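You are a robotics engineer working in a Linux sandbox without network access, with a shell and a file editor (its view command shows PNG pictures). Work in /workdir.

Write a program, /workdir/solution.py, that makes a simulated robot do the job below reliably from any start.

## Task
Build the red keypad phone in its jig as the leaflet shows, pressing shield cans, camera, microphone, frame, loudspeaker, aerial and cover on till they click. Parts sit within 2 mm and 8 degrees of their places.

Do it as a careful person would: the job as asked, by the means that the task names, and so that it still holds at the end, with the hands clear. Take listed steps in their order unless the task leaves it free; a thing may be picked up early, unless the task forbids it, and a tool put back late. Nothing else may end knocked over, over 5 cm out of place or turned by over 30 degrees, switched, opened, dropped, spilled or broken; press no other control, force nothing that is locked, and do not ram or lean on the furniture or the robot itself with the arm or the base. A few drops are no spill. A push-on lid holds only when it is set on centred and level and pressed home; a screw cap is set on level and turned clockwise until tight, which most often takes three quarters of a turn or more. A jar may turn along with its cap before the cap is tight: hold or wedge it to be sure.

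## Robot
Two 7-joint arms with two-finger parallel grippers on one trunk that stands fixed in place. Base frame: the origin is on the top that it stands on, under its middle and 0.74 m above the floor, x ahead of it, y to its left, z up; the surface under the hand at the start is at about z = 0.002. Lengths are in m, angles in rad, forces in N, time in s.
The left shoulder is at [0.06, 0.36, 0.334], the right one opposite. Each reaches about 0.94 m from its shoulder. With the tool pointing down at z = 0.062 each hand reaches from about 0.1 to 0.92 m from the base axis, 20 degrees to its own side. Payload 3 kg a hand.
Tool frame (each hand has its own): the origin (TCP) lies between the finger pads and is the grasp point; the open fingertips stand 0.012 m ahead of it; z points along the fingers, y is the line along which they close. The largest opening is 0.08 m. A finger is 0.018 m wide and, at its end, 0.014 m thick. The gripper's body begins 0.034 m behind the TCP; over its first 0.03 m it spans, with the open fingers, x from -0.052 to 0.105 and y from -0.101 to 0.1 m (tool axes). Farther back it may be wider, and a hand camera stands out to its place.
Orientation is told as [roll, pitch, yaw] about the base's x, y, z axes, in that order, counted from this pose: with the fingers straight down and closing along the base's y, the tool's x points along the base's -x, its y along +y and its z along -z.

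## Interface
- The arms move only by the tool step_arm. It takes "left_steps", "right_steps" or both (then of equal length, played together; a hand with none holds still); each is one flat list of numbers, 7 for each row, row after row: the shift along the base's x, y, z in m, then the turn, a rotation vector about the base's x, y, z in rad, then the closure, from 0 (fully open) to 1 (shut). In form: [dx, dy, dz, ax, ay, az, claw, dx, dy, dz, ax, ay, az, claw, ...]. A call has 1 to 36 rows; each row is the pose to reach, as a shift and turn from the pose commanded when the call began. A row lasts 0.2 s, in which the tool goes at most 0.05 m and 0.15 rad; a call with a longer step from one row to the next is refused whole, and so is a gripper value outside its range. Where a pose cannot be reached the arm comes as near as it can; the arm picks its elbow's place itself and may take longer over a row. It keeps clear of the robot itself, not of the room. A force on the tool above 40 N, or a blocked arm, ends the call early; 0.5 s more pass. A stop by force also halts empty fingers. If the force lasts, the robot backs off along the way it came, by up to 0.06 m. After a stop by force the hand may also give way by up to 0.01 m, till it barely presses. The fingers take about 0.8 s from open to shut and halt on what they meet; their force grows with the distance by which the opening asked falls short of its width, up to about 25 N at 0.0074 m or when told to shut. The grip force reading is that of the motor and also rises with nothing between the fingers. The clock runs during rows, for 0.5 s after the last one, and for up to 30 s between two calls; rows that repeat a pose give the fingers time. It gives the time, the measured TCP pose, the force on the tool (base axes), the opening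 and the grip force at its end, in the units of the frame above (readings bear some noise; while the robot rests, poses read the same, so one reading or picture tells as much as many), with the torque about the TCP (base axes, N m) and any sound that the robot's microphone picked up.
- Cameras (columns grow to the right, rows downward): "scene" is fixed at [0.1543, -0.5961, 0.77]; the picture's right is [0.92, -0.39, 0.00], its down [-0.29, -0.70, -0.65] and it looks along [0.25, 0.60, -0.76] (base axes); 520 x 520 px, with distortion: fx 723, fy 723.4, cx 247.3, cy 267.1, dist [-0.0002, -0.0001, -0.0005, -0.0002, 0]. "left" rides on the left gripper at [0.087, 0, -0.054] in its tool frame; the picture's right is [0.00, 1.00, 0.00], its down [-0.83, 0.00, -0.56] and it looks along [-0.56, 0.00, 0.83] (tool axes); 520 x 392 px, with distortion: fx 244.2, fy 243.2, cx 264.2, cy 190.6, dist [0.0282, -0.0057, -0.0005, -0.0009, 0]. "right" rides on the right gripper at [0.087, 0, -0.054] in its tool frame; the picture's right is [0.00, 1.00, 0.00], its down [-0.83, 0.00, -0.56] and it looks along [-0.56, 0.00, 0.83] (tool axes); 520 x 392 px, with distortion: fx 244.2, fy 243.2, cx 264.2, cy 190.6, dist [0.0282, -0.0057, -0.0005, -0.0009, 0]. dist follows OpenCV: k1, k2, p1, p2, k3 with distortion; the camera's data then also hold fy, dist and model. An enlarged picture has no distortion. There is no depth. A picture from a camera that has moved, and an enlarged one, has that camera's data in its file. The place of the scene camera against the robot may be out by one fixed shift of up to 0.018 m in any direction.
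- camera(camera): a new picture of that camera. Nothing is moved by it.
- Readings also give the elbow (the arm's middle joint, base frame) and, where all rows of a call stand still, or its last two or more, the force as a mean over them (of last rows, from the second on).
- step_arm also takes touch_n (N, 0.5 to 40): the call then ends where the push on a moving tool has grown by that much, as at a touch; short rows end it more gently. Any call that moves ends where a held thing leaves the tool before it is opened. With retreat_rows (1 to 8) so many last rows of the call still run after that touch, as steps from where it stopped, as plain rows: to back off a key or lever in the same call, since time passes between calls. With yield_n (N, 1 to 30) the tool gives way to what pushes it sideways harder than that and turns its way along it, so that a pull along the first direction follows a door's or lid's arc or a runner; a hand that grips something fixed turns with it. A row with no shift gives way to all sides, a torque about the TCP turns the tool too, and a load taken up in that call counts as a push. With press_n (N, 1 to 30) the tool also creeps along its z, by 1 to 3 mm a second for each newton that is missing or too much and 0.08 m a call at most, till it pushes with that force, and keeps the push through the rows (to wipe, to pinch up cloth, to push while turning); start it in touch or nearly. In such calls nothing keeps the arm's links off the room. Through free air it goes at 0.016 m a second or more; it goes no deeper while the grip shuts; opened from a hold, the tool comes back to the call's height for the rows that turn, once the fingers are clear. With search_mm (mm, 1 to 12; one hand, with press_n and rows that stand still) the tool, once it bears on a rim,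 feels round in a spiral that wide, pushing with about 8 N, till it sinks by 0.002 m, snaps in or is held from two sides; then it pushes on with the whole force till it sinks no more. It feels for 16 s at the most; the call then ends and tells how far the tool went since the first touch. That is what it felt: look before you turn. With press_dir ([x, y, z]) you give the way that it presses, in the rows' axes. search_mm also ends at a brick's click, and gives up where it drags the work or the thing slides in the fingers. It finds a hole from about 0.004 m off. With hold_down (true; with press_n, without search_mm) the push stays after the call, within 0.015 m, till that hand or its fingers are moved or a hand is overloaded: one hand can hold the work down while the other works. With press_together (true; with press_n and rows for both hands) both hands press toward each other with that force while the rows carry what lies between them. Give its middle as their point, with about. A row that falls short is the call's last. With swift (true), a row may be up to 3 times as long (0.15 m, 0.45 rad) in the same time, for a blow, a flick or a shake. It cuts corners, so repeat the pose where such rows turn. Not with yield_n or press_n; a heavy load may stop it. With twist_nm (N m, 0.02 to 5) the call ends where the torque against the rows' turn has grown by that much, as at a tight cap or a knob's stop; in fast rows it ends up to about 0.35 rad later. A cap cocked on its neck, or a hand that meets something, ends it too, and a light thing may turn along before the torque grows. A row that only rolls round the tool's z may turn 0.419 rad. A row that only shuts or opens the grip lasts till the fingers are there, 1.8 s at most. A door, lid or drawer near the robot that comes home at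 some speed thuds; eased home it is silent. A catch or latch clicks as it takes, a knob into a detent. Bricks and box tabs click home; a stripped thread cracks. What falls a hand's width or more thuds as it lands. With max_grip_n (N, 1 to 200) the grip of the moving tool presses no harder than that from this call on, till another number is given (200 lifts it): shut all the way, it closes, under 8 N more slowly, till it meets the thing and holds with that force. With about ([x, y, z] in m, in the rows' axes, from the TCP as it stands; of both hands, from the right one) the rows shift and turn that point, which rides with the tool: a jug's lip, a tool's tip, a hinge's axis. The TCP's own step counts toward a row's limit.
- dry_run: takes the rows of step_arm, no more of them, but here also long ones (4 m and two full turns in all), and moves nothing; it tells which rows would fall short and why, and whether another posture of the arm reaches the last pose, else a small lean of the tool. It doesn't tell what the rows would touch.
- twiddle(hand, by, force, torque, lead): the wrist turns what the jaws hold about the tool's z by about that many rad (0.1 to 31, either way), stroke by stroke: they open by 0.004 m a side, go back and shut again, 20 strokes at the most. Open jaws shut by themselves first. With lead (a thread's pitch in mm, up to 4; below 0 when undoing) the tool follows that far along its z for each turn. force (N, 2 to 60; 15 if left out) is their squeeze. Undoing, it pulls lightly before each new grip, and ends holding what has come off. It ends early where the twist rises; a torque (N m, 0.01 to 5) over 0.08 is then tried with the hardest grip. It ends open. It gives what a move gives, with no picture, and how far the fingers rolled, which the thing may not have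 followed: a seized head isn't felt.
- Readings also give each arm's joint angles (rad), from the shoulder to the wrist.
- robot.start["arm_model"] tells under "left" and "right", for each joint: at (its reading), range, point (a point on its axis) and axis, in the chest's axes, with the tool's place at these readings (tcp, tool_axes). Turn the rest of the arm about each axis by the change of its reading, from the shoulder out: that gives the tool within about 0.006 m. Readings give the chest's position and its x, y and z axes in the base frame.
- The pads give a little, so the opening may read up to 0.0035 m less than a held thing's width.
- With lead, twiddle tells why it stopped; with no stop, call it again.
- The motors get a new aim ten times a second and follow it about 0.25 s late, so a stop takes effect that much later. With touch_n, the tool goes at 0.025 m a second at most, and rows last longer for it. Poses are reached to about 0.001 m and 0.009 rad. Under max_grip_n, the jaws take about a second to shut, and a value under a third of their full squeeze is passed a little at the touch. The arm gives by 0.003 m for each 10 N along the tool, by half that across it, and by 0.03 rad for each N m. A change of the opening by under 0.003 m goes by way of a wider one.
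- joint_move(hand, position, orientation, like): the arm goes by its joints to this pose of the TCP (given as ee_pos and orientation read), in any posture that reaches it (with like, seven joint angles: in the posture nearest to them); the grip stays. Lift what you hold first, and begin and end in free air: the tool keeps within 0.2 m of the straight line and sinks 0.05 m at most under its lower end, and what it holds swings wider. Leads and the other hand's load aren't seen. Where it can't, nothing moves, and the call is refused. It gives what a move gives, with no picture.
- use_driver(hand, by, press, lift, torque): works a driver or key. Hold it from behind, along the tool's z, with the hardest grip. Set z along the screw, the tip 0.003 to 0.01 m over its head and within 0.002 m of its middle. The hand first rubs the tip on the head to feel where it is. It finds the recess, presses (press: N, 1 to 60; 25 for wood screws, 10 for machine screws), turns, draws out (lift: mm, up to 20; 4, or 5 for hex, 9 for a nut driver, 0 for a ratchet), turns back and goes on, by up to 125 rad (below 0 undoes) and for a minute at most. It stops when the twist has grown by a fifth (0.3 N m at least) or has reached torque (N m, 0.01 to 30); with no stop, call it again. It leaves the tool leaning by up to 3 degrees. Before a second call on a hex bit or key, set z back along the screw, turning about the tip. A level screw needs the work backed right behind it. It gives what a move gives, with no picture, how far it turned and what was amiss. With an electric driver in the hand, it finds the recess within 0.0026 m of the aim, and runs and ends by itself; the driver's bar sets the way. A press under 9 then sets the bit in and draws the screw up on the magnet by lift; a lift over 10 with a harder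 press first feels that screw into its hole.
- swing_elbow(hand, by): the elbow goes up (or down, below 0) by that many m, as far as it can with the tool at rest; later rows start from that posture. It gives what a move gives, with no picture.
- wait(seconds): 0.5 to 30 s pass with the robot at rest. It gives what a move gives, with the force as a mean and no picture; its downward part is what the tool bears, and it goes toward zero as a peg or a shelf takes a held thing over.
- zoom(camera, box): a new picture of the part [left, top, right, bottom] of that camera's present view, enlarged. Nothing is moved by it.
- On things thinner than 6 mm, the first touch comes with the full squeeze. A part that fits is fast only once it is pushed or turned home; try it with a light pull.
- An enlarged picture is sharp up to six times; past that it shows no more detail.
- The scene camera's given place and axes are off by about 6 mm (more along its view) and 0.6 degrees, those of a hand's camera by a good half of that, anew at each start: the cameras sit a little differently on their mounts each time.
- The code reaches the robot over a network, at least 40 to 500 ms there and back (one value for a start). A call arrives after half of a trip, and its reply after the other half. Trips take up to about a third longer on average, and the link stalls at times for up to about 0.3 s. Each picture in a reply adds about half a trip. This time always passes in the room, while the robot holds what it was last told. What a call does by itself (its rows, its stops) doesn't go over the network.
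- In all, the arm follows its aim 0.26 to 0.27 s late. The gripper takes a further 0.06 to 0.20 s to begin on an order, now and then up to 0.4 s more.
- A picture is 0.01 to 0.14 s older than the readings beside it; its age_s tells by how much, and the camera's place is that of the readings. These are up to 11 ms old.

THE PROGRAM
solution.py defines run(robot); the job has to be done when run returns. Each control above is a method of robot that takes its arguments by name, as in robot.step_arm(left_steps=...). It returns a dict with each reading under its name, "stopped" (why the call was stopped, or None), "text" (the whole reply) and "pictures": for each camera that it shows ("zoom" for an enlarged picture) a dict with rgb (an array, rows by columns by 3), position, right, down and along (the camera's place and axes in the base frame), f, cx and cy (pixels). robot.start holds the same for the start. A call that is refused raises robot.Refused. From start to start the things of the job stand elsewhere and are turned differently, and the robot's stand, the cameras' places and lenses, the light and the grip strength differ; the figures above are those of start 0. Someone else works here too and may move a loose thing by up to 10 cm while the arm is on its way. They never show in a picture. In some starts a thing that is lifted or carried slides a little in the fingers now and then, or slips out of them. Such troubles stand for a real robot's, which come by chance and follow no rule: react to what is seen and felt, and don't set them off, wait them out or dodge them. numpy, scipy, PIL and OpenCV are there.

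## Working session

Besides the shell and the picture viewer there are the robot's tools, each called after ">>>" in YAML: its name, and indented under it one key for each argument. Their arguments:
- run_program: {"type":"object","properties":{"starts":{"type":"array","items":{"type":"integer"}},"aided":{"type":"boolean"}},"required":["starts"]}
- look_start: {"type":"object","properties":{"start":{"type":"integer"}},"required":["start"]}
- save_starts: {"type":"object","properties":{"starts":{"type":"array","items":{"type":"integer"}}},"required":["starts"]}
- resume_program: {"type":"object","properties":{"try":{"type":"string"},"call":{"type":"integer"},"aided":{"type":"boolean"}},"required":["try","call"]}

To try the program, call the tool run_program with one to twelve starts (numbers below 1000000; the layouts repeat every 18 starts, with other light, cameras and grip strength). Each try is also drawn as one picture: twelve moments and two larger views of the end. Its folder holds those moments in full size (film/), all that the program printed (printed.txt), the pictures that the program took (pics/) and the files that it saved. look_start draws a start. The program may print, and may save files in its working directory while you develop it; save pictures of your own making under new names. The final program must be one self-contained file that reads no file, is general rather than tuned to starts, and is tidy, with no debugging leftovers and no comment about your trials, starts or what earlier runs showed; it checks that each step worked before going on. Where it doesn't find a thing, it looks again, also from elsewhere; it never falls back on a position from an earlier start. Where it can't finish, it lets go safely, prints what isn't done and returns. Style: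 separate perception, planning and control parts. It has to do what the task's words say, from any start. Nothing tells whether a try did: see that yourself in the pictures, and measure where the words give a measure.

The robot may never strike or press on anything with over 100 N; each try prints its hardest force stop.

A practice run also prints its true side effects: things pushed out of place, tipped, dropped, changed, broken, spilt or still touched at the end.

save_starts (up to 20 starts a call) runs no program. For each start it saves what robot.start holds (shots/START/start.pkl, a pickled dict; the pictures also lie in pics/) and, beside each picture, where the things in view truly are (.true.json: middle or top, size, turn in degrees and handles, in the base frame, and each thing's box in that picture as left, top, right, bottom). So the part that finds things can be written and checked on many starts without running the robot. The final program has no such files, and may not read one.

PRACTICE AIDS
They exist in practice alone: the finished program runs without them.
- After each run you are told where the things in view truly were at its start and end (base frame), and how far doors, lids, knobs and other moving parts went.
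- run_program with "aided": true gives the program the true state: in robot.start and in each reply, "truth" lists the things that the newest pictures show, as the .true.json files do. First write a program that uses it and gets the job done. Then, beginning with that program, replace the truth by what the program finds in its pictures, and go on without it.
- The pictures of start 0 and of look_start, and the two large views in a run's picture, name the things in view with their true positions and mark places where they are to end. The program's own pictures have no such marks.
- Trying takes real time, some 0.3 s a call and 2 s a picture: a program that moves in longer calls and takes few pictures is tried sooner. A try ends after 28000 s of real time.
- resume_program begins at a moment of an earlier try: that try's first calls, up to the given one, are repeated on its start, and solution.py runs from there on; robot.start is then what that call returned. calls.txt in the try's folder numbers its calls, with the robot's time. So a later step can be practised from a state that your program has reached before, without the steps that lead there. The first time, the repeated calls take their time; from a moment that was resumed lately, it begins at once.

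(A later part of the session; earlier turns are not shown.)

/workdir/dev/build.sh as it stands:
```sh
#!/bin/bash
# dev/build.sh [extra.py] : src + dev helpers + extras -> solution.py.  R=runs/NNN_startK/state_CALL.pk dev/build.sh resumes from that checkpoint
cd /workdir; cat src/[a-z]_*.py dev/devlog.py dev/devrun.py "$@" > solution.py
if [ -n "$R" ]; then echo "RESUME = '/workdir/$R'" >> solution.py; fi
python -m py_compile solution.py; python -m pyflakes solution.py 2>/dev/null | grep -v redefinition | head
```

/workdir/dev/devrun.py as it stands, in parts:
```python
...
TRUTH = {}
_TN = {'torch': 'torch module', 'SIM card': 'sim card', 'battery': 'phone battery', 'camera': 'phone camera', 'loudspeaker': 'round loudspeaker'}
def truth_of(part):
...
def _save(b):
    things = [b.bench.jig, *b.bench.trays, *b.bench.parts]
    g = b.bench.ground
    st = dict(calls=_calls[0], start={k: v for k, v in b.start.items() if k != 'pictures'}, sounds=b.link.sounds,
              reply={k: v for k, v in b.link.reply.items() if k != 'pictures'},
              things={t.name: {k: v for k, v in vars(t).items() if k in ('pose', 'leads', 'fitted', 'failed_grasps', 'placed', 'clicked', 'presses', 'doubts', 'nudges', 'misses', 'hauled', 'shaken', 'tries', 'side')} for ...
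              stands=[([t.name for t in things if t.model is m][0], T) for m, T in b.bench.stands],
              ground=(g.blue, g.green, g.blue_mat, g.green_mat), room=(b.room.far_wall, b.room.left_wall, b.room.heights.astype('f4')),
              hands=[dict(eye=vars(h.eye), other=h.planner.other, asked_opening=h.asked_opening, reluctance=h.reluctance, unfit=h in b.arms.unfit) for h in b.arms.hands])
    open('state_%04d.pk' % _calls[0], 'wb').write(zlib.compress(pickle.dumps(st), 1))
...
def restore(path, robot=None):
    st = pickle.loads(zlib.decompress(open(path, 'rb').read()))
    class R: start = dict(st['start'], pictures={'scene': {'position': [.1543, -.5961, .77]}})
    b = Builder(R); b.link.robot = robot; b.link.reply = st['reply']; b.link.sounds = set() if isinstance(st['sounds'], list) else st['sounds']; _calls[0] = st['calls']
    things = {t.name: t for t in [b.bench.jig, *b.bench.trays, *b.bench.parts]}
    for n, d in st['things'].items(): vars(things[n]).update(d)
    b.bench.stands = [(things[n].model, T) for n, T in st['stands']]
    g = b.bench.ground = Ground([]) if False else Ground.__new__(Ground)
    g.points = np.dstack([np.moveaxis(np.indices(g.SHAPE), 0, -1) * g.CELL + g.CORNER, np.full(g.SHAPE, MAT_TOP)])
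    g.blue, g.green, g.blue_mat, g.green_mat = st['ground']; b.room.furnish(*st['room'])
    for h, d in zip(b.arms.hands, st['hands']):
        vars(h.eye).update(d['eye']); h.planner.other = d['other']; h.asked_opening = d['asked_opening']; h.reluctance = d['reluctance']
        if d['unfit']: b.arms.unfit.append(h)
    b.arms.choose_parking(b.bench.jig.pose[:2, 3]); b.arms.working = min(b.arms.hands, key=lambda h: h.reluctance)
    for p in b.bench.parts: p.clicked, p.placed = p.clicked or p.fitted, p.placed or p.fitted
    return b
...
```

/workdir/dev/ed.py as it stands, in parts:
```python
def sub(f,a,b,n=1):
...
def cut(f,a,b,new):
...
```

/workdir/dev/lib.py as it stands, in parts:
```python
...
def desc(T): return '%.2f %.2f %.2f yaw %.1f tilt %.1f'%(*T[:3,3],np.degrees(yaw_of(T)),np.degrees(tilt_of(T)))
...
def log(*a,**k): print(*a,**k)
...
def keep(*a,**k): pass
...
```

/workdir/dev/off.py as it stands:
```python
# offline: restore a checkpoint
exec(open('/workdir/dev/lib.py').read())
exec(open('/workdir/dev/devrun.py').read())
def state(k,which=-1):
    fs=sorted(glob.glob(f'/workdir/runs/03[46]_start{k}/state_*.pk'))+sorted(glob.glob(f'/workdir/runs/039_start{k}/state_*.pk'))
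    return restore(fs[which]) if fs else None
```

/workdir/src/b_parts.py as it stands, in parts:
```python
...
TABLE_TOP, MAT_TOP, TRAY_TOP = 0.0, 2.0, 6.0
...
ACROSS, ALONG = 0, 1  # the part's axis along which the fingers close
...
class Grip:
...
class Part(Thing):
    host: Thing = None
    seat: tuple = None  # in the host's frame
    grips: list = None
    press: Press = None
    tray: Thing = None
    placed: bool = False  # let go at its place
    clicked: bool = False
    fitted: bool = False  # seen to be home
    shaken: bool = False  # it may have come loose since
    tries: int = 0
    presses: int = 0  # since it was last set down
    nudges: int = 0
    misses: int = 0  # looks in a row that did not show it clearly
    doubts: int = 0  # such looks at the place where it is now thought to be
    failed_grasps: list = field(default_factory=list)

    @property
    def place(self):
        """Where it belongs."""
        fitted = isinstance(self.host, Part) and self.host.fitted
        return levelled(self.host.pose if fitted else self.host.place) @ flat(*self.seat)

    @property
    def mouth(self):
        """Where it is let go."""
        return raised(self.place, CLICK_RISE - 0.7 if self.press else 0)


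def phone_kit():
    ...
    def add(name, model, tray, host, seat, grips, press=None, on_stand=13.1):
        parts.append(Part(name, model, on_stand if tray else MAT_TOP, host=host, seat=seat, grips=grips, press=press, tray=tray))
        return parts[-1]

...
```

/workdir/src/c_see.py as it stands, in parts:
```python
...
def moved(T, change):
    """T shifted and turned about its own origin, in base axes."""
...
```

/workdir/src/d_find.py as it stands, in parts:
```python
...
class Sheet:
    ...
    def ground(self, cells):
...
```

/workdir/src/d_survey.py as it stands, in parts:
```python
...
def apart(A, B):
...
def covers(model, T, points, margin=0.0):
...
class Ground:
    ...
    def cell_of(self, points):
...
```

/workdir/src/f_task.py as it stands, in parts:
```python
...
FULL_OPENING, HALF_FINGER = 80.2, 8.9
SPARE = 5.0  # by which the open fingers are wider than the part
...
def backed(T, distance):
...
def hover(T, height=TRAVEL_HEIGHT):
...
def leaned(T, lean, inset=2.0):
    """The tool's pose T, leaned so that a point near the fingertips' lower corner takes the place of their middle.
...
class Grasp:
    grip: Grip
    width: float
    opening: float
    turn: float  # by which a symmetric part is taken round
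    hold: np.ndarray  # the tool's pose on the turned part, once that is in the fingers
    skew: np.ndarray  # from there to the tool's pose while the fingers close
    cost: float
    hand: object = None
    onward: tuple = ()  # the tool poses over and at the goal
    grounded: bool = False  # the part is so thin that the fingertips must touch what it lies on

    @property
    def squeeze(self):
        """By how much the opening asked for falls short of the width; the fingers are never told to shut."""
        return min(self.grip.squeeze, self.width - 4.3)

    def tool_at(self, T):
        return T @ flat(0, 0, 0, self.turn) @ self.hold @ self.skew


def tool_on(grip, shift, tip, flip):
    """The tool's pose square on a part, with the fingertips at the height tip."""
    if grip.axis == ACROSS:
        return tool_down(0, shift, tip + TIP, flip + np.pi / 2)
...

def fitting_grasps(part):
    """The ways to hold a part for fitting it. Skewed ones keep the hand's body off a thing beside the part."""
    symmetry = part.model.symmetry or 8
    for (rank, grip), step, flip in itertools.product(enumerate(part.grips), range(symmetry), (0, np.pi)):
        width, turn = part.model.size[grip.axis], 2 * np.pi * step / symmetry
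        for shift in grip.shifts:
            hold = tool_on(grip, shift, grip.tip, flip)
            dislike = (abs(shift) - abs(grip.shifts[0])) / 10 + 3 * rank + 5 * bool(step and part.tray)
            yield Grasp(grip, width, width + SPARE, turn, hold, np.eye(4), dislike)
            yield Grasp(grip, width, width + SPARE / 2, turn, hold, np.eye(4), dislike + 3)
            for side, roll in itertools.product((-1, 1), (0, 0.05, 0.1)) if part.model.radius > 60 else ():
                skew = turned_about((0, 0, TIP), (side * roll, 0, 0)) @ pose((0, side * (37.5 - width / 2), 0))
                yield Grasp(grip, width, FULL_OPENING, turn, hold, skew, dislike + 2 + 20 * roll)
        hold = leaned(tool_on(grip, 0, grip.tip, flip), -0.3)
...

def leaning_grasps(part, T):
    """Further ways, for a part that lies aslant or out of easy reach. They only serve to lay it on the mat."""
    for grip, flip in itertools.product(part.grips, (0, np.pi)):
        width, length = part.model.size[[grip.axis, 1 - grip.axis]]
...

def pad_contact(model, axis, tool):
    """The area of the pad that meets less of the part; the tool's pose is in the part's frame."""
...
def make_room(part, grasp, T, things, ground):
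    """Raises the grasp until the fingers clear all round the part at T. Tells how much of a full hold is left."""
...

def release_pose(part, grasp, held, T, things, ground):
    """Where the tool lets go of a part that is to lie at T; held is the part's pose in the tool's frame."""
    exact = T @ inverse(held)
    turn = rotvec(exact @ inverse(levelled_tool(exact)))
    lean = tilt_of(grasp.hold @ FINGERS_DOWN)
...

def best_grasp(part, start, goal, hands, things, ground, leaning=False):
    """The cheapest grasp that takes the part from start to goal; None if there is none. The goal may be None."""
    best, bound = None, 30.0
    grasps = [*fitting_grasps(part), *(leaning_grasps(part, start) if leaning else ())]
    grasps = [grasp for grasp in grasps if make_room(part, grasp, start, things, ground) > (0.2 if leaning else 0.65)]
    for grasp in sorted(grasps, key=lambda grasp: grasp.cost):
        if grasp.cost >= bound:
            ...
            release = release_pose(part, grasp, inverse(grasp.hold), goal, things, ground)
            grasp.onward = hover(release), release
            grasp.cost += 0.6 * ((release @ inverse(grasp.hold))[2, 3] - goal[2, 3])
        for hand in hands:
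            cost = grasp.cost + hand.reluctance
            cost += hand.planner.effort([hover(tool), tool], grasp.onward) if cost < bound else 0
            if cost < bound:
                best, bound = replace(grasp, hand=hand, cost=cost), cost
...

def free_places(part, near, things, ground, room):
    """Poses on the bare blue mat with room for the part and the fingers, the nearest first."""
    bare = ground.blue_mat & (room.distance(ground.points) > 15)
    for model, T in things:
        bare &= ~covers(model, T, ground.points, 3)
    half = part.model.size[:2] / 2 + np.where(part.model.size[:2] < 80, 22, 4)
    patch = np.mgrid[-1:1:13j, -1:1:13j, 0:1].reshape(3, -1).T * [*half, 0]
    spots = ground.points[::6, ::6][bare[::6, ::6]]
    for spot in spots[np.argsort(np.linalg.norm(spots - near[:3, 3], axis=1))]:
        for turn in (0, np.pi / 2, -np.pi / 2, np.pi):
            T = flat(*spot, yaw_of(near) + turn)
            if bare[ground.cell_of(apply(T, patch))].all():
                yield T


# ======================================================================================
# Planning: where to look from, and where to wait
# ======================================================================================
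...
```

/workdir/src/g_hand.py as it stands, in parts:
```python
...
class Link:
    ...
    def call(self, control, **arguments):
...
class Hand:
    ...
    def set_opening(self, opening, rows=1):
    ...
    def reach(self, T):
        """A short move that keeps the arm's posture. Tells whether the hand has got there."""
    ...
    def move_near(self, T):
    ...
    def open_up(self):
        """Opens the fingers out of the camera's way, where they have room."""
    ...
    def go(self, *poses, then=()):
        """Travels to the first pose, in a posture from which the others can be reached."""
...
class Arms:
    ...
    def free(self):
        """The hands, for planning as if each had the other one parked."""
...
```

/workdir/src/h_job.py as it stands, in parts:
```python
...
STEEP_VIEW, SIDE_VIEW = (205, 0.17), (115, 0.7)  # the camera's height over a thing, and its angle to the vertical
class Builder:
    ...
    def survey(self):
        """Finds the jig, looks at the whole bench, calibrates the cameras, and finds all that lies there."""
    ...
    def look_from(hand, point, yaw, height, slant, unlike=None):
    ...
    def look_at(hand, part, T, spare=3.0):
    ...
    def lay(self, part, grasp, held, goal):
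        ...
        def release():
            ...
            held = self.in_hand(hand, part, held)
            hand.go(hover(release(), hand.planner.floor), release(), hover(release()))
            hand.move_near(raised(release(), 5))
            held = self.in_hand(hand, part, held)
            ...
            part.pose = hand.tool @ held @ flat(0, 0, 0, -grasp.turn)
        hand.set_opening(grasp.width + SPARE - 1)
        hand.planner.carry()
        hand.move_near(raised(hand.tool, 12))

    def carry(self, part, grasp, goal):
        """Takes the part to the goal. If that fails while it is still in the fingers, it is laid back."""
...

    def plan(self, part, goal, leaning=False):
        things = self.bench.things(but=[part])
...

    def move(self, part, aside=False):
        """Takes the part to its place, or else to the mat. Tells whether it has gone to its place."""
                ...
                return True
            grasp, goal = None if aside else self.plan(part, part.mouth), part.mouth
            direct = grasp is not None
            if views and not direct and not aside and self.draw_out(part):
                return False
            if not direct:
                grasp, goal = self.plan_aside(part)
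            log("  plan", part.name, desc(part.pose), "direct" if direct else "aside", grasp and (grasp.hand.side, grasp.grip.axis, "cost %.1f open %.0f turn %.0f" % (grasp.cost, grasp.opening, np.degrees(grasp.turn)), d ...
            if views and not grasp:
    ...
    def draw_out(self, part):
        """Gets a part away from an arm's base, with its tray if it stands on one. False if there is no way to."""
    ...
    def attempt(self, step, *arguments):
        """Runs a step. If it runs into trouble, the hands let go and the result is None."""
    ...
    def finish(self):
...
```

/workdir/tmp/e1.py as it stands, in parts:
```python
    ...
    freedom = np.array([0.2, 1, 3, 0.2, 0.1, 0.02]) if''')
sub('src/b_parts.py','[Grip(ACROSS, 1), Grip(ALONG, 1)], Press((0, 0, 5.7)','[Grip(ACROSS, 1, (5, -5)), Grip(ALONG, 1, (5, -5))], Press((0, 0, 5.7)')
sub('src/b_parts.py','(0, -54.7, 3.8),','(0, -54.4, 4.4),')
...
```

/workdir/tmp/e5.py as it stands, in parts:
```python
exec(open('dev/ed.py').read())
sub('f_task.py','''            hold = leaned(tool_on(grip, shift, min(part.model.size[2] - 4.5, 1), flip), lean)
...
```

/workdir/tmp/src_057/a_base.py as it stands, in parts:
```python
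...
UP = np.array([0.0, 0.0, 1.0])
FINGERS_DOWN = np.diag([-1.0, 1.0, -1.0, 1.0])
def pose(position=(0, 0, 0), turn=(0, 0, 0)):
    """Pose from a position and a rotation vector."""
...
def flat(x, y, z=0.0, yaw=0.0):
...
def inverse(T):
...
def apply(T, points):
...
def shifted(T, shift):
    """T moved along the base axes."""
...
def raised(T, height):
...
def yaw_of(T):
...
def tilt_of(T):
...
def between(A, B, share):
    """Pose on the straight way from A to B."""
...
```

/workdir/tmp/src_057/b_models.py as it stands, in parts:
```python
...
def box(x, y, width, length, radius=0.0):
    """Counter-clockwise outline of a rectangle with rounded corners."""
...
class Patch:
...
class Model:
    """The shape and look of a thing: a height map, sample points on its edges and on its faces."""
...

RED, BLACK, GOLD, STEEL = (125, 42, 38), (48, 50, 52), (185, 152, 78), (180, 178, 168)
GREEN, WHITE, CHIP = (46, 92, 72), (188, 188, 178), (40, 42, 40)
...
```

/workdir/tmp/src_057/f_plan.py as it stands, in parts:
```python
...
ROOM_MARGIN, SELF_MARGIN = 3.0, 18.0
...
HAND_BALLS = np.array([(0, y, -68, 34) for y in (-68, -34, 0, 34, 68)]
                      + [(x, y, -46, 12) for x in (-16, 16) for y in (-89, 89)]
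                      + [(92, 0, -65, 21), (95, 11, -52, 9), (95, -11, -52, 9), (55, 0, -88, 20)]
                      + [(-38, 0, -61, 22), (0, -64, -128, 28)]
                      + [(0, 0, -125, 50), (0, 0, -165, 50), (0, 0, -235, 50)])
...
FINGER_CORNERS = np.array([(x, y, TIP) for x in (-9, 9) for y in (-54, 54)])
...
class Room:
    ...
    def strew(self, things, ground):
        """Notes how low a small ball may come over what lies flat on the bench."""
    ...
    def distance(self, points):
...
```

```bash
cd /workdir && cat src/f_plan.py
```

```text
# ======================================================================================
# Planning: keeping clear. Arms are balls; all clearances are counted beyond a margin.
# ======================================================================================

TIP = 12.3  # from the TCP to the fingertips
TRAVEL_HEIGHT = 55.0  # of the TCP: the fingertips then clear all that lies flat on the bench
ROOM_MARGIN, SELF_MARGIN = 3.0, 18.0
UPRIGHT_FOREARM = 240.0  # about this far from the shoulder
CLUTTER = 17.0  # the height of things that lie about
HAND_BALLS = np.array([(0, y, -68, 34) for y in (-68, -34, 0, 34, 68)]
                      + [(x, y, -46, 12) for x in (-16, 16) for y in (-89, 89)]
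                      + [(92, 0, -65, 21), (95, 11, -52, 9), (95, -11, -52, 9), (55, 0, -88, 20)]
                      + [(-38, 0, -61, 22), (0, -64, -128, 28)]
                      + [(0, 0, -125, 50), (0, 0, -165, 50), (0, 0, -235, 50)])
FINGER_BALLS = np.array([(0, y, z, r) for y in (-44, 0, 44) for z, r in ((-24, 16), (0, 11))])
FINGER_CORNERS = np.array([(x, y, TIP) for x in (-9, 9) for y in (-54, 54)])
NOBODY = np.array([[[0, 0, 1e4, 0]]])


class Room:
    """The walls, and a height map of what stands tall on the bench."""

    CELL = 5.0
    CORNER = np.array([50.0, -800.0, 0.0])
    SHAPE = (150, 360, 76)

    def __init__(self):
        self.ground = np.moveaxis(np.indices(self.SHAPE[:2]), 0, -1) * self.CELL + self.CORNER[:2]
        self.far_wall = self.left_wall = self.heights = self.distances = None
        self.clutter = np.full(self.SHAPE[:2], CLUTTER)

    def furnish(self, far_wall, left_wall, heights):
        self.far_wall, self.left_wall, self.heights = far_wall, left_wall, heights
        free = np.arange(self.SHAPE[2]) * self.CELL >= heights[..., None]
        self.distances = (distance_transform_edt(free).astype(np.float32) - 0.5) * self.CELL

    def strew(self, things, ground):
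        """Notes how low a small ball may come over what lies flat on the bench."""
        self.clutter = np.where(ground.green_mat[ground.cell_of(self.ground)], CLUTTER, ground.height_at(self.ground))
        for model, T in things:
            self.clutter = np.maximum(self.clutter, top_of(model, T) - beyond(model, T, self.ground).clip(0) ** 2 / 40)

    def over_clutter(self, points):
        cells = np.moveaxis((points - self.CORNER)[..., :2] / self.CELL, -1, 0)
        return points[..., 2] - map_coordinates(self.clutter, cells, order=0, mode="nearest")

    def distance(self, points):
        cells = np.moveaxis((points - self.CORNER) / self.CELL, -1, 0)
        things = map_coordinates(self.distances, cells, order=1, mode="nearest")
        return np.minimum(things, np.minimum(self.far_wall - points[..., 0], self.left_wall - points[..., 1]))


def gaps(a, b):
    """Least distance between two sets of balls (n, k, 4), for each of the n postures."""
    apart = np.linalg.norm(a[:, :, None, :3] - b[:, None, :, :3], axis=-1)
    return (apart - a[:, :, None, 3] - b[:, None, :, 3]).min((1, 2))


def track(first, last, bow, long_way):
    """Tool poses from the first to the last. The line's middle is shifted by the bow; the turn may go the long way round."""
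    start, end = (levelled_tool(T) for T in (first, last))
    turn, line = wrap(yaw_of(end @ FINGERS_DOWN) - yaw_of(start @ FINGERS_DOWN)), (end - start)[:3, 3]
    turn -= 2 * np.pi * np.sign(turn) * long_way
    for share in np.linspace(0, 1, int((np.linalg.norm(line) + 2 * np.linalg.norm(bow)) / 40 + abs(turn) / 0.3) + 2):
        T = moved(start, np.r_[share * line + np.sin(np.pi * share) * bow, share * turn * UP])
        yield T @ between(inverse(start) @ first, inverse(end) @ last, share)


class Planner:
    """Chooses postures for one arm, and ways between them."""

    def __init__(self, kinematics, room, mast, scene_camera):
        self.kinematics, self.room = kinematics, room
        x, y, top = kinematics.shoulder
        self.stand = np.array([(x, y, top - depth, 80 if depth >= 200 else 58) for depth in range(0, 330, 40)]
                              + [(*mast[:2], z, 30) for z in range(20, 700, 35)] + [(mast[0] + 50, mast[1], 50, 35)]
                              + [(*scene_camera, 50)])[None]
        self.other = NOBODY
        self.load, self.floor = np.zeros((0, 4)), TRAVEL_HEIGHT
        self.refused = np.full((1, 7), 9.0)  # postures that the robot would not take
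        self.missed = []  # tool poses to which the arm did not get
        self.visited = []  # postures that it has come through, the latest first
        self.random = np.random.default_rng(0)

    def carry(self, points=(), floor=TRAVEL_HEIGHT):
        """Takes account of a load, given by points in the tool's frame, and of the height that it needs of the TCP."""
        self.load, self.floor = np.array([(*point, 5) for point in points]).reshape(-1, 4), floor

    def shun(self, q):
        self.refused = np.vstack([self.refused, q])

    def is_open(self, points):
        """Whether nothing tall stands at the points."""
        balls = np.c_[points, np.zeros(len(points))][None]
        return self.room.distance(points).min() > 0 and gaps(balls, self.stand).min() > 0

    def balls(self, q):
        """Balls (n, k, 4) of the upper arm, of the forearm with the hand, and of the fingers; and the tool poses."""
        points, axes, tools = self.kinematics.forward(q)
        shoulder, upper, elbow, wrist = (points[:, i] for i in (1, 2, 3, 4))

        def ball(centre, radius):
            return np.c_[centre, np.full(len(centre), radius)]

        def carried(local):
            centres = np.einsum("nij,kj->nki", tools[:, :3, :3], local[:, :3]) + tools[:, None, :3, 3]
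            return np.dstack([centres, np.tile(local[:, 3], (len(tools), 1))])

        inner = [ball(joint + side * axes[:, i], 62) for joint, i in ((shoulder, 1), (elbow, 3)) for side in (-60, 60)]
        inner += [ball(shoulder + share * (upper - shoulder), 62) for share in (0.4, 0.7)]
        outer = [ball(wrist + share * (elbow - wrist), 60) for share in (0, 0.55, 0.75)]
        outer += [ball(wrist + share * (elbow - wrist) - 72 * axes[:, 5], 52) for share in (0, 0.25)]
        outer = np.concatenate([np.stack(outer, 1), carried(HAND_BALLS)], axis=1)
        return np.stack(inner, 1), outer, carried(np.vstack([FINGER_BALLS, self.load])), tools

    def body(self, q):
        """The balls that the other arm keeps clear of; it gives the shoulder's housings a wide berth."""
        points, axes, _ = self.kinematics.forward(q)
        housings = [[(*points[0, 1] + side * axes[0, 1] + 30 * UP, 88) for side in (-80, 80)]]
        return np.concatenate([*self.balls(q)[:3], self.stand[:, :9], housings], axis=1) + [0, 0, 0, 10]

    def clearance(self, q):
        """Clearances (n, 2) from the room and from the robot itself, and the tool poses."""
        inner, outer, fingers, tools = self.balls(q)
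        whole = np.concatenate([inner, outer, fingers], axis=1)
        room = (self.room.distance(whole[..., :3]) - np.where(whole[..., 3] > 40, 1.15, 1) * whole[..., 3]).min(1)
        room = np.minimum(room, (self.room.over_clutter(outer[..., :3]) - outer[..., 3]).min(1))
        hand = np.concatenate([outer[:, 5:], fingers], axis=1)
        own = [gaps(whole[:, 6:], self.stand), gaps(hand, inner[:, [0, 1, 4, 5]]) + 15,
               gaps(inner[:, 2:], self.stand[:, 9:]), gaps(whole, self.other),
               SELF_MARGIN + 100 * (np.abs(np.atleast_2d(q)[:, None] - self.refused).max(-1).min(1) - 0.2)]
        return np.c_[room - ROOM_MARGIN, np.min(own, axis=0) - SELF_MARGIN], tools

    def postures(self, T):
        """The clear postures that reach T, and how awkward each is."""
        q = self.kinematics.postures(T)
        joint_room = self.kinematics.joint_room(q)
        q, joint_room = q[joint_room > 0.03], joint_room[joint_room > 0.03]
        if not len(q):
            return q, np.zeros(0)
        clear = self.clearance(q)[0]
        snug = (clear - [0, 12]).min(1)
        elbow = self.kinematics.forward(q)[0][:, 3] - self.kinematics.shoulder
        outward = unit((T[:3, 3] - self.kinematics.shoulder) * [1, 1, 0])
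        cost = (np.abs(np.cross(outward, elbow)[:, 2]) / 100 + np.maximum(60 - elbow[:, 2], 0) / 50
                + 4 * np.maximum(1 - joint_room / 0.25, 0) ** 2 + 4 * np.maximum(1 - snug / 35, 0) ** 2 + np.maximum(-snug, 0) / 3
                + 0.5 * np.abs(q[:, 4]) + np.maximum(np.abs(q[:, 2]) - 0.8, 0))
        cost += sum(12 for missed in self.missed if np.all(np.abs(missed - T) < [0.15, 0.15, 0.15, 10]))
        return q[clear.min(1) > 0], cost[clear.min(1) > 0]

    def rate(self, poses, then=()):
        """Postures for the first pose from which the others follow by short moves, and the cost of each.

        The cost includes that of the poses to which a load then goes, best without the wrist turning over.
        """
        q, cost = self.postures(poses[-1])
        for T in poses[-2::-1]:
            if not len(q):
                break
            before, own = self.postures(T)
            step = np.abs(before[:, None] - q).max(-1)
            onward = np.where(step < 0.45, cost + 3 * step, np.inf).min(1)
            q, cost = before[onward < np.inf], ((own + onward) / 2)[onward < np.inf]
        if len(q) and len(then):
            later, own = self.rate(then)
            cost = cost + (own + 2.5 * np.maximum(np.abs(q[:, None, 4] - later[:, 4]) - 1.2, 0)).min(1, initial=np.inf)
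        return q, cost

    def effort(self, poses, then=()):
        return self.rate(poses, then)[1].min(initial=np.inf)

    def is_free(self, start, goal, berth):
        """Whether turning the joints evenly keeps clear, stays high, and keeps near the straight line.

        Away from its ends, the way gives the room a berth.
        """
        turn = np.abs(goal - start).max()
        shares = np.linspace(0, 1, int(turn / 0.025) + 3)[:, None]
        clear, tools = self.clearance(start + shares * (goal - start))
        path = tools[:, :3, 3]
        lowest = path[:, 2] + (tools[:, 2, :3] @ (self.load[:, :3] if len(self.load) else FINGER_CORNERS).T).min(1)
        off_line = np.linalg.norm(path - path[0] - shares * (path[-1] - path[0]), axis=1)
        wanted = np.minimum(clear[0] + 2 * berth * turn * shares, clear[-1] + 2 * berth * turn * (1 - shares))
        return (np.all(clear > np.minimum(wanted, berth) - 1) and off_line.max() < 150
                and path[:, 2].min() > min(path[[0, -1], 2]) - 40 and lowest.min() > min(*lowest[[0, -1]], TRAVEL_HEIGHT - TIP) - 2.5
                and (-tools[:, 2, 2]).min() > min(-tools[0, 2, 2], -tools[-1, 2, 2], 0.8) - 0.1)

    def is_even(self, start, goal):
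        """Whether turning the joints evenly keeps the tool's height and slope."""
        shares = np.linspace(0, 1, 7)[:, None]
        levels = self.kinematics.forward(start + shares * (goal - start))[2][:, 2]
        return np.all(np.abs(levels - levels[0] - shares * (levels[-1] - levels[0])) < [0.03, 0.03, 0.03, 7])

    def waypoints(self, start, goal, spread, count):
        """Clear postures scattered round the way between two others, with the fingers down."""
        found = []
        for share in self.random.uniform(-0.2, 1.2, count).clip(0, 1):
            middle = start + share * (goal - start)
            first, there, last = self.kinematics.forward([start, middle, goal])[2]
            spot = first[:3, 3] + share * (last[:3, 3] - first[:3, 3]) + self.random.normal(0, spread, 3) * [1, 1, 0]
            height = max(spot[2], self.floor + 4) + abs(self.random.normal(0, 1.5 * spread))
            yaw = yaw_of(there @ FINGERS_DOWN) + self.random.normal(0, spread / 100)
            q, cost = self.postures(tool_down(*spot[:2], height, yaw))
            if len(q):
                found += [q[np.argmin(np.linalg.norm(q - near, axis=1) + 0.15 * cost)] for near in (start, middle, goal)]
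        return np.unique(np.reshape(found, (-1, 7)), axis=0)

    def route(self, start, goal, berth, spread, count):
        """The shortest free chain of postures to the goal, over scattered waypoints; None where there is none."""
        nodes = np.vstack([start, goal, *self.visited[:count // 2], self.waypoints(start, goal, spread, count)])
        lengths = np.linalg.norm((nodes[:, None] - nodes) * [1, 1, 1, 1, 1, 1, 0.5], axis=-1)
        lengths = 0.4 + lengths + 0.1 * lengths**2
        free = set()
        for _ in range(4 * count + 1):
            total, onward = dijkstra(lengths, indices=1, return_predecessors=True)
            if np.isinf(total[0]):
                return None
            chain = [0]
            while chain[-1] != 1:
                chain.append(onward[chain[-1]])
            for a, b in zip(chain, chain[1:]):
                if (a, b) not in free and not self.is_free(nodes[a], nodes[b], berth):
                    lengths[a, b] = lengths[b, a] = np.inf
                    break
                free.add((a, b))
            else:
                return list(nodes[chain[1:]])
        return None

    def even_route(self, start, goals, cost, roundabout):
        """A way to the best of the goals on which a load stays low and level; None where there is none.

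        A roundabout one may pass where the forearm stands upright, as only there can the wrist turn over.
        """
        first, last = self.kinematics.forward([start, goals[0]])[2]
        middle = ((first + last)[:3, 3] / 2 - self.kinematics.shoulder) * [1, 1, 0]
        bows = [share * unit(middle) - middle for share in (UPRIGHT_FOREARM - 30, UPRIGHT_FOREARM + 20)] + [60 * unit(middle)]
        detours = itertools.product([np.zeros(3), *bows], (False, True)) if roundabout else [(np.zeros(3), False)]
        found = [self.postures(T) for detour in detours for T in track(first, last, *detour)]
        nodes = np.vstack([start, goals, *(q for q, _ in found)])
        awkward = np.concatenate([[0], cost, *(own for _, own in found)])
        tree = cKDTree(nodes)
        steps = tree.sparse_distance_matrix(tree, 0.38, output_type="coo_matrix")
        steps.data = (steps.data + 0.01) * (1 + np.minimum(awkward[steps.col], 12) / 4)
        total, before = dijkstra(steps, indices=0, return_predecessors=True)
        total = total[1:len(goals) + 1] + 1.5 * cost
        if np.isinf(total.min()):
            return None
        chain = [1 + total.argmin()]
        while chain[-1]:
            chain.append(before[chain[-1]])
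        way = [nodes[chain.pop()]]
        while chain:
            onward = (i for i, q in enumerate(nodes[chain]) if self.is_even(way[-1], q)
                      and self.is_free(way[-1], q, 12 * (i < len(chain) - 2)))
            i = next(onward, None)
            if i is None:
                return None
            way.append(nodes[chain[i]])
            del chain[i:]
        return way[1:]

    def way_to(self, start, poses, then=()):
        """Postures that lead to the first of the poses; None where there are none."""
        goals, cost = self.rate(poses, then)
        if len(self.load) and len(goals):
            for roundabout in (False, True):
                way = self.even_route(start, goals, cost, roundabout)
                log("    low", way and len(way), "floor %.0f" % self.floor)
                if way:
                    return way
        cost = cost + 0.6 * np.linalg.norm(goals - start, axis=1)
        for _ in range(4):
            if not np.isfinite(cost).any():
                break
            goal = goals[cost.argmin()]
            for search in ((20, 0, 0), (20, 25, 8), (20, 70, 25), (10, 25, 10), (0, 100, 70)):
                way = self.route(start, goal, *search)
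                if way:
                    return way
            cost[np.abs(goals - goal).max(1) < 0.3] = np.inf
        return None


29-Pad: x +-8.8, z -5.3..12.3, vertical groove |x|<2.3, horizontal groove z 1.3..5.9, tip corners round (z=12: +-5.8, z=11: +-7.3). Tips touch jig (z=12) at TCP z 24.2-24.4. touch on stiff things can spike to 40 N.
30:run 011: shell pick/place OK (brackets 3.4 high, play ~0.6). earpiece gripped on 7mm faces centred twisted 12deg. joint_move refused once (display->jig yaw +-90).
31-joint_move = best fine positioner: error uniform +-0.5/axis, re-rolled by each move >=2mm, orientation 0.02deg; step_arm drifts/jumps. Trays are loose (moved 2mm when a pedestal was pinched). Shallow grips (<1.5mm overlap) roll small parts.
32-Closing pops small parts UP ~0.8mm in the fingers (x unchanged) -> in-hand fit must keep tool-x prior tight, z free. claw>=0.95 counts as 'shut' (22N). Hands 150mm apart block each other (don't).
--
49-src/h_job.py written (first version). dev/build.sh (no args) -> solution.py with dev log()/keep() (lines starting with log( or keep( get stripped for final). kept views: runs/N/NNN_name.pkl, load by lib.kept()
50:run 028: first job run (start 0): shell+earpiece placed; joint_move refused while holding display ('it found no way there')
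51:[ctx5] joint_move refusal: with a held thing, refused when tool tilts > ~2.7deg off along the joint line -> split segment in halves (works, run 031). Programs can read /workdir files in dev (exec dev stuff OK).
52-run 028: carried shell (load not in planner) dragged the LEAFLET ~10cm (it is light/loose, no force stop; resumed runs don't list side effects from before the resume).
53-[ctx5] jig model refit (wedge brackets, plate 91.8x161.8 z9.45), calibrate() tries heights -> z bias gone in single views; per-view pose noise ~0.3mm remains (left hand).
--
--
72-rake/haul/missed/visited/is_marking written; run 047 = starts 4,6,7,13,16,17 aided
73:run 047: s4 s6 s13 s16 s17 BUILT (haul works), s7 rake pose refused
74-[ctx11] run 050: rake pose only reachable low (<=6mm) -> run-up from 22 mm out; drift() = face normal
75:run 053: rake works (s7 can fitted after 4 rakes); many refusals at vantage near (94,209)
76-run 054 (14,18,19,20,22,25 aided): 5 built; s25: cover tilted on PRM carry and dragged frame+board out (is_free ignored tilt of load)
77-[ctx12] shake()/review after knock or pop replaces secure_host; far hand not calibrated; run 055 = 43,40,30,21,23,24 aided
```

```bash
cd /workdir && rm -rf tmp/src_060 && cp -r src tmp/src_060
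python - <<'E'
exec(open('dev/ed.py').read())
# guises
sub('src/b_models.py','''RED, BLACK, GOLD, STEEL =''','''def face_down(model, colour=None, marks=()):
    """The model of a part that lies turned over about its y axis. The marks are patches on its underside."""
    body, height = model.patches[0], model.size[2]
    turned = Patch(body.outline[::-1] * [-1, 1], height - body.foot, colour or body.colour, foot=height - body.z)
    return Model([turned, *marks], model.symmetry)


def on_side(model, axis):
    """The model of a part that stands on the side that runs along the axis."""
    length, height, thickness = model.size[[axis, 1 - axis, 2]]
    return Model([Patch(box(0, 0, length, thickness), height, model.patches[0].colour, foot=0)], symmetry=2)


RED, BLACK, GOLD, STEEL =''')
sub('src/b_parts.py','''    grips: list = None
    press: Press = None
''','''    fitting_grips: list = None
    press: Press = None
    guises: list = None  # its models as it may lie, face up first
''')
sub('src/b_parts.py','''    @property
    def place(self):
        """Where it belongs."""
''','''    @property
    def face_up(self):
        return self.model is self.guises[0]

    @property
    def grips(self):
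        return self.fitting_grips if self.face_up else [Grip(axis, 0.3) for axis in (ACROSS, ALONG) if self.model.size[axis] < 70]

    @property
    def place(self):
        """Where it belongs."""
''')
sub('src/b_parts.py','''        parts.append(Part(name, model, on_stand if tray else MAT_TOP, host=host, seat=seat, grips=grips, press=press, tray=tray))
''','''        parts.append(Part(name, model, on_stand if tray else MAT_TOP, host=host, seat=seat, fitting_grips=grips, press=press,
                          guises=[model, face_down(model)], tray=tray))
''')
# planning
sub('src/f_plan.py','''    for share in np.linspace(0, 1, int((np.linalg.norm(line) + 2 * np.linalg.norm(bow)) / 40 + abs(turn) / 0.3) + 2):
        T = moved(start, np.r_[share * line + np.sin(np.pi * share) * bow, share * turn * UP])
        yield T @ between(inverse(start) @ first, inverse(end) @ last, share)
''','''    slopes = inverse(start) @ first, inverse(end) @ last
    steps = (np.linalg.norm(line) + 2 * np.linalg.norm(bow)) / 40 + abs(turn) / 0.3 + tilt_of(inverse(slopes[0]) @ slopes[1]) / 0.15
    for share in np.linspace(0, 1, int(steps) + 2):
        yield moved(start, np.r_[share * line + np.sin(np.pi * share) * bow, share * turn * UP]) @ between(*slopes, share)
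''')
sub('src/f_task.py','''    grounded: bool = False  # the part is so thin that the fingertips must touch what it lies on
''','''    grounded: bool = False  # the part is so thin that the fingertips must touch what it lies on
    roll_over: float = 0.0  # by which the part is tipped before it is let go
''')
sub('src/f_task.py','''def fitting_grasps(part):
''','''def fitting_grasps(part, _):
''')
sub('src/f_task.py','''    """Further ways, for a part that lies aslant or out of easy reach. They only serve to lay it on the mat."""
''','''    """The ways for a part that lies aslant or out of easy reach. They only serve to lay it on the mat."""
''')
sub('src/f_task.py','''def pad_contact(model, axis, tool):''','''def any_grasps(part, T):
    return [*fitting_grasps(part, T), *leaning_grasps(part, T)]


def tipping_grasps(part, _):
    """The ways to tip a part over: the hand leans one way to grip it, and the other way to let it go."""
    for grip, flip, lean in itertools.product(part.grips, (0, np.pi), np.radians([-29, -20, -10])):
        width, length, height = part.model.size[[grip.axis, 1 - grip.axis, 2]]
        angle = np.radians(80) if height > length else min(np.radians(100) + np.arctan(height / length), np.radians(90) - lean)
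        hold = leaned(tool_on(grip, 0, grip.tip, flip), lean)
        yield Grasp(grip, width, width + SPARE, 0.0, hold, np.eye(4), 4 + 8 * lean + 10 * height / length, roll_over=angle)


def pad_contact(model, axis, tool):''')
sub('src/f_task.py','''def release_pose(part, grasp, held, T, things, ground):
    """Where the tool lets go of a part that is to lie at T; held is the part's pose in the tool's frame."""
    exact = T @ inverse(held)
''','''def tipped_pose(part, grasp, held, T):
    """Where the tool lets go of a part that is to fall over on to T. It stands on its far edge, if the hand gets that low."""
    tool = T @ grasp.hold @ pose(turn=(0, grasp.roll_over, 0))
    ahead, rim = np.cross(UP, tool[:3, 1]), part.model.rim(tool @ held) - T[:3, 3]
    edge = rim[rim[:, 2].argmin()]
    hand = (apply(tool, HAND_BALLS[:, :3])[:, 2] - HAND_BALLS[:, 3]).min() - T[2, 3] - ROOM_MARGIN - 1
    fingers = apply(tool, FINGER_CORNERS)[:, 2].min() - T[2, 3]
    length = part.model.size[1 - grasp.grip.axis]
    return shifted(tool, (length / 2 - edge @ ahead) * ahead + (1 - min(edge[2], hand, fingers)) * UP)


def retreat(part, grasp, release):
    """Where the open hand goes from the part. One that is tipped falls its way, so it draws back."""
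    return backed(release, 5 + 0.8 * part.model.size[1 - grasp.grip.axis]) if grasp.roll_over else raised(release, 12)


def release_pose(part, grasp, held, T, things, ground):
    """Where the tool lets go of a part that is to lie at T; held is the part's pose in the tool's frame."""
    if grasp.roll_over:
        return tipped_pose(part, grasp, held, T)
    exact = T @ inverse(held)
''')
sub('src/f_task.py','''def best_grasp(part, start, goal, hands, things, ground, leaning=False):
    """The cheapest grasp that takes the part from start to goal; None if there is none. The goal may be None."""
    best, bound = None, 30.0
    grasps = [*fitting_grasps(part), *(leaning_grasps(part, start) if leaning else ())]
    grasps = [grasp for grasp in grasps if make_room(part, grasp, start, things, ground) > (0.2 if leaning else 0.65)]
''','''def best_grasp(part, ways, start, goal, hands, things, ground):
    """The cheapest of the ways to take the part from start to goal; None if there is none. The goal may be None."""
    best, bound, least = None, 30.0, {fitting_grasps: 0.65, tipping_grasps: 0.5, any_grasps: 0.2}[ways]
    grasps = [grasp for grasp in ways(part, start) if make_room(part, grasp, start, things, ground) > least]
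''')
sub('src/f_task.py','''            grasp.onward = hover(release), release
            grasp.cost += 0.6 * ((release @ inverse(grasp.hold))[2, 3] - goal[2, 3])
''','''            grasp.onward = hover(release), release
            if grasp.roll_over:
                grasp.onward += (retreat(part, grasp, release),)
            else:
                grasp.cost += 0.6 * ((release @ inverse(grasp.hold))[2, 3] - goal[2, 3])
''')
sub('src/h_job.py','''            hand.go(hover(release(), hand.planner.floor), release(), hover(release()))
''','''            hand.go(hover(release(), hand.planner.floor), release(), hover(retreat(part, grasp, release())))
''')
sub('src/h_job.py','''        hand.set_opening(grasp.width + SPARE - 1)
        hand.planner.carry()
        hand.move_near(raised(hand.tool, 12))
''','''        hand.set_opening(FULL_OPENING if grasp.roll_over else grasp.width + SPARE - 1)
        hand.planner.carry()
        if grasp.roll_over:
            part.pose = goal
        hand.move_near(retreat(part, grasp, hand.tool))
''')
cut('src/h_job.py','''    def plan(self, part, goal, leaning=False):''','''    def move(self, part, aside=False):''','''    def plan(self, part, ways, start, goal):
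        things = self.bench.things(but=[part])
        self.room.strew(things, self.bench.ground)
        return best_grasp(part, ways, start, goal, self.arms.free(), things, self.bench.ground)

    def places_on_mat(self, part):
        return free_places(part, part.place, self.bench.things(), self.bench.ground, self.room)

    def plan_tip(self, part):
        """A grasp that tips the part over, and a free place on the mat for it to fall on."""
        if self.plan(part, tipping_grasps, part.pose, None):
            for goal in self.places_on_mat(part):
                grasp = self.plan(part, tipping_grasps, part.pose, goal)
                if grasp:
                    return grasp, goal
        return None, None

    def plan_aside(self, part):
        """A grasp and a free place on the mat from which the part can be fitted, or else tipped over."""
        ways, onward = (fitting_grasps, part.place) if part.face_up else (tipping_grasps, None)
        if self.plan(part, any_grasps, part.pose, None):
            for goal in self.places_on_mat(part):
                grasp = self.plan(part, ways, goal, onward) and self.plan(part, any_grasps, part.pose, goal)
                if grasp:
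                    return grasp, goal
        return None, None

''')
sub('src/h_job.py','''            grasp, goal = None if aside else self.plan(part, part.mouth), part.mouth
            direct = grasp is not None
            if views and not direct and not aside and self.draw_out(part):
                return False
            if not direct:
                grasp, goal = self.plan_aside(part)
''','''            grasp, goal = None, part.mouth
            if not aside:
                grasp, goal = (self.plan(part, fitting_grasps, part.pose, goal), goal) if part.face_up else self.plan_tip(part)
            direct = grasp is not None and part.face_up
            if views and not grasp and not aside and self.draw_out(part):
                return False
            if not grasp:
                grasp, goal = self.plan_aside(part)
''')
cut('src/f_task.py','''def free_places(part, near, things, ground, room):''','''# ======================================================================================
# Planning: where to look''','''def free_places(part, near, things, ground, room):
    """Some poses on the bare blue mat with room for the part and the fingers, well apart and the nearest first."""
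    bare = ground.blue_mat & (room.distance(ground.points) > 15)
    for model, T in things:
        bare &= ~covers(model, T, ground.points, 3)
    half = part.model.size[:2] / 2 + np.where(part.model.size[:2] < 80, 22, 4)
    patch = np.mgrid[-1:1:13j, -1:1:13j, 0:1].reshape(3, -1).T * [*half, 0]
    spots, given = ground.points[::6, ::6][bare[::6, ::6]], []
    for spot, quarter in itertools.product(spots[np.argsort(np.linalg.norm(spots - near[:3, 3], axis=1))], (0, 1, -1, 2)):
        T = flat(*spot, yaw_of(near) + quarter * np.pi / 2)
        if len(given) < 32 and all(apart(T, before) > 50 for turn, before in given if turn == quarter):
            if bare[ground.cell_of(apply(T, patch))].all():
                given.append((quarter, T))
                yield T


''')
E
cat dev/ed.py; grep -n "fitting_grasps\|leaning_grasps\|self.plan(" src/*.py | cut -c1-150
```

```text
def sub(f,a,b,n=1):
    f='/workdir/src/'+f if '/' not in f else f
    s=open(f).read(); assert a in s,(f,a); open(f,'w').write(s.replace(a,b) if n==0 else s.replace(a,b,n))
def cut(f,a,b,new):
    f='/workdir/src/'+f if '/' not in f else f
    s=open(f).read(); i=s.index(a); j=len(s) if b is None else s.index(b,i); open(f,'w').write(s[:i]+new+s[j:])
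src/f_task.py:90:def fitting_grasps(part, _):
src/f_task.py:107:def leaning_grasps(part, T):
src/f_task.py:124:    return [*fitting_grasps(part, T), *leaning_grasps(part, T)]
src/f_task.py:194:    best, bound, least = None, 30.0, {fitting_grasps: 0.65, tipping_grasps: 0.5, any_grasps: 0.2}[ways]
src/f_task.py:234:    for grasp in leaning_grasps(part, T):
src/h_job.py:263:        if self.plan(part, tipping_grasps, part.pose, None):
src/h_job.py:265:                grasp = self.plan(part, tipping_grasps, part.pose, goal)
src/h_job.py:272:        ways, onward = (fitting_grasps, part.place) if part.face_up else (tipping_grasps, None)
src/h_job.py:273:        if self.plan(part, any_grasps, part.pose, None):
src/h_job.py:275:                grasp = self.plan(part, ways, goal, onward) and self.plan(part, any_grasps, part.pose, goal)
src/h_job.py:290:                grasp, goal = (self.plan(part, fitting_grasps, part.pose, goal), goal) if part.face_up else self.plan_tip(part)
```

```bash
cd /workdir && python - <<'E'
exec(open('dev/ed.py').read())
sub('dev/devrun.py',"""'tries', 'side')} for t in things},""","""'tries', 'astray')} for t in things},
              guise={t.name: [g is t.model for g in t.guises].index(True) for t in b.bench.parts},""")
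sub('dev/devrun.py',"""[t.name for t in things if t.model is m][0]""","""[t.name for t in b.bench.parts if any(g is m for g in t.guises)][0]""")
sub('dev/devrun.py',"""    b.bench.stands = [""","""    for n, i in st.get('guise', {}).items(): things[n].model = things[n].guises[i]
    b.bench.stands = [""")
sub('dev/devrun.py',"""(things[n].model, T) for n, T in st['stands']""","""(things[n].guises[0], T) for n, T in st['stands']""")
E
cat > dev/x3.py <<'E'
def run(robot):
    b = Builder(robot); b.survey()
    x = b.bench.parts[0].pose[0, 3]; k = int(np.argmin(np.abs(x - np.array([536, 429, 509]))))
    tipped = []
    _lay = Builder.lay
    def lay(self, part, grasp, held, goal):
        _lay(self, part, grasp, held, goal)
        if grasp.roll_over: tipped.append(part); log('   TIPPED by %.0f' % np.degrees(grasp.roll_over), desc(goal))
    Builder.lay = lay
    for p in sorted(b.bench.parts[k::3], key=lambda p: p.model.radius):
        log('==', p.name, 'real %.0f' % (time.time() - _t0))
        top, back = p.guises[:2]
        p.guises = [None, top]
        for _ in range(3):
            b.attempt(b.move, p)
            if p in tipped: break
        p.guises = [top, back]
        if p in tipped:
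            def photo():
                hand = b.arms.working; hand.open_up()
                b.look_from(hand, p.pose[:3, 3], hand.yaw, STEEP_VIEW[0], max(STEEP_VIEW[1], top.radius / 260))
                for t in b.link.call('camera', camera=hand.side).get('truth') or []: TRUTH[t['name']] = t
                wide = b.look_at(hand, p, p.pose, 45)
                t = TRUTH.get(_TN.get(p.name, p.name)); log('   LANDED', truth_of(p))
                if t: p.pose = flat(*np.array(t['centre'][:2]) * 1000, 2, np.radians(t['yaw']))
                views = [b.look_at(hand, p, p.pose, 8)]
                b.look_from(hand, p.pose[:3, 3], hand.yaw, *SIDE_VIEW, unlike=views[0])
                views.append(b.look_at(hand, p, p.pose, 8))
                keep('back_' + p.name, views + [wide], T=p.pose, truth=t)
            b.attempt(photo); p.model = back
    b.finish()
E
dev/build.sh dev/x3.py; cat > tmp/t21.py <<'E'
exec(open('/workdir/dev/off.py').read())
import glob,time
b=restore(sorted(glob.glob('/workdir/runs/060_start36/state_*.pk'))[0])
for p in b.bench.parts:
    t=time.time(); p.guises=[None,p.model]
    g,goal=b.plan_tip(p)
    print(p.name, g and (g.hand.side,g.grip.axis,'cost %.1f roll %.0f'%(g.cost,np.degrees(g.roll_over)),desc(goal),desc(g.onward[1]@FINGERS_DOWN)),'%.1fs'%(time.time()-t))
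E
python tmp/t21.py
```

```text
front shell ('left', 0, 'cost 7.4 roll 103', '435.00 -220.00 2.00 yaw -90.0 tilt 0.0', '476.42 -220.03 63.37 yaw 180.0 tilt 74.2') 0.8s
earpiece ('left', 1, 'cost 10.6 roll 100', '375.00 95.00 2.00 yaw -0.0 tilt 0.0', '371.16 95.00 67.00 yaw 180.0 tilt 90.0') 3.6s
display ('left', 1, 'cost 10.1 roll 100', '465.00 -220.00 2.00 yaw -0.0 tilt 0.0', '472.53 -220.01 67.00 yaw 180.0 tilt 90.0') 2.5s
keypad ('left', 0, 'cost 8.3 roll 106', '480.00 -220.00 2.00 yaw -90.0 tilt 0.0', '487.54 -220.01 51.99 yaw 180.0 tilt 76.7') 6.1s
circuit board None 0.8s
small shield can ('left', 1, 'cost 10.8 roll 100', '375.00 155.00 2.00 yaw -90.0 tilt 0.0', '375.00 159.10 67.00 yaw 90.0 tilt 90.0') 7.0s
large shield can ('left', 0, 'cost 16.0 roll 100', '375.00 155.00 2.00 yaw -0.0 tilt 0.0', '375.00 157.87 67.00 yaw 90.0 tilt 90.0') 2.7s
microphone ('left', 0, 'cost 20.8 roll 118', '375.00 125.00 2.00 yaw -0.0 tilt 0.0', '375.01 133.96 66.13 yaw 90.0 tilt 89.2') 7.3s
camera None 20.9s
inner frame ('left', 0, 'cost 9.3 roll 103', '435.00 -220.00 2.00 yaw -90.0 tilt 0.0', '474.28 -220.03 61.32 yaw 180.0 tilt 74.0') 1.0s
aerial ('left', 1, 'cost 10.6 roll 106', '360.00 110.00 2.00 yaw -0.0 tilt 0.0', '365.33 110.00 62.49 yaw 180.0 tilt 85.9') 1.3s
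vibration motor ('left', 1, 'cost 15.9 roll 117', '345.00 110.00 2.00 yaw -90.0 tilt 0.0', '345.01 117.56 65.09 yaw 90.0 tilt 88.2') 4.1s
loudspeaker ('left', 0, 'cost 8.6 roll 112', '345.00 110.00 2.00 yaw 180.0 tilt 0.0', '345.00 112.16 59.80 yaw 90.0 tilt 83.5') 2.7s
SIM card ('left', 1, 'cost 20.0 roll 100', '375.00 155.00 2.00 yaw -90.0 tilt 0.0', '375.00 160.61 67.00 yaw 90.0 tilt 90.0') 2.8s
torch ('left', 1, 'cost 14.1 roll 119', '375.00 110.00 2.00 yaw -90.0 tilt 0.0', '375.00 115.09 67.00 yaw 90.0 tilt 90.0') 4.5s
earphone jack None 20.4s
battery ('left', 0, 'cost 8.7 roll 107', '450.00 35.00 2.00 yaw 180.0 tilt 0.0', '450.01 46.06 53.30 yaw -90.0 tilt 77.8') 2.3s
back cover ('left', 0, 'cost 9.9 roll 105', '435.00 -220.00 2.00 yaw -90.0 tilt 0.0', '477.75 -220.03 63.47 yaw 180.0 tilt 76.2') 1.0s
```

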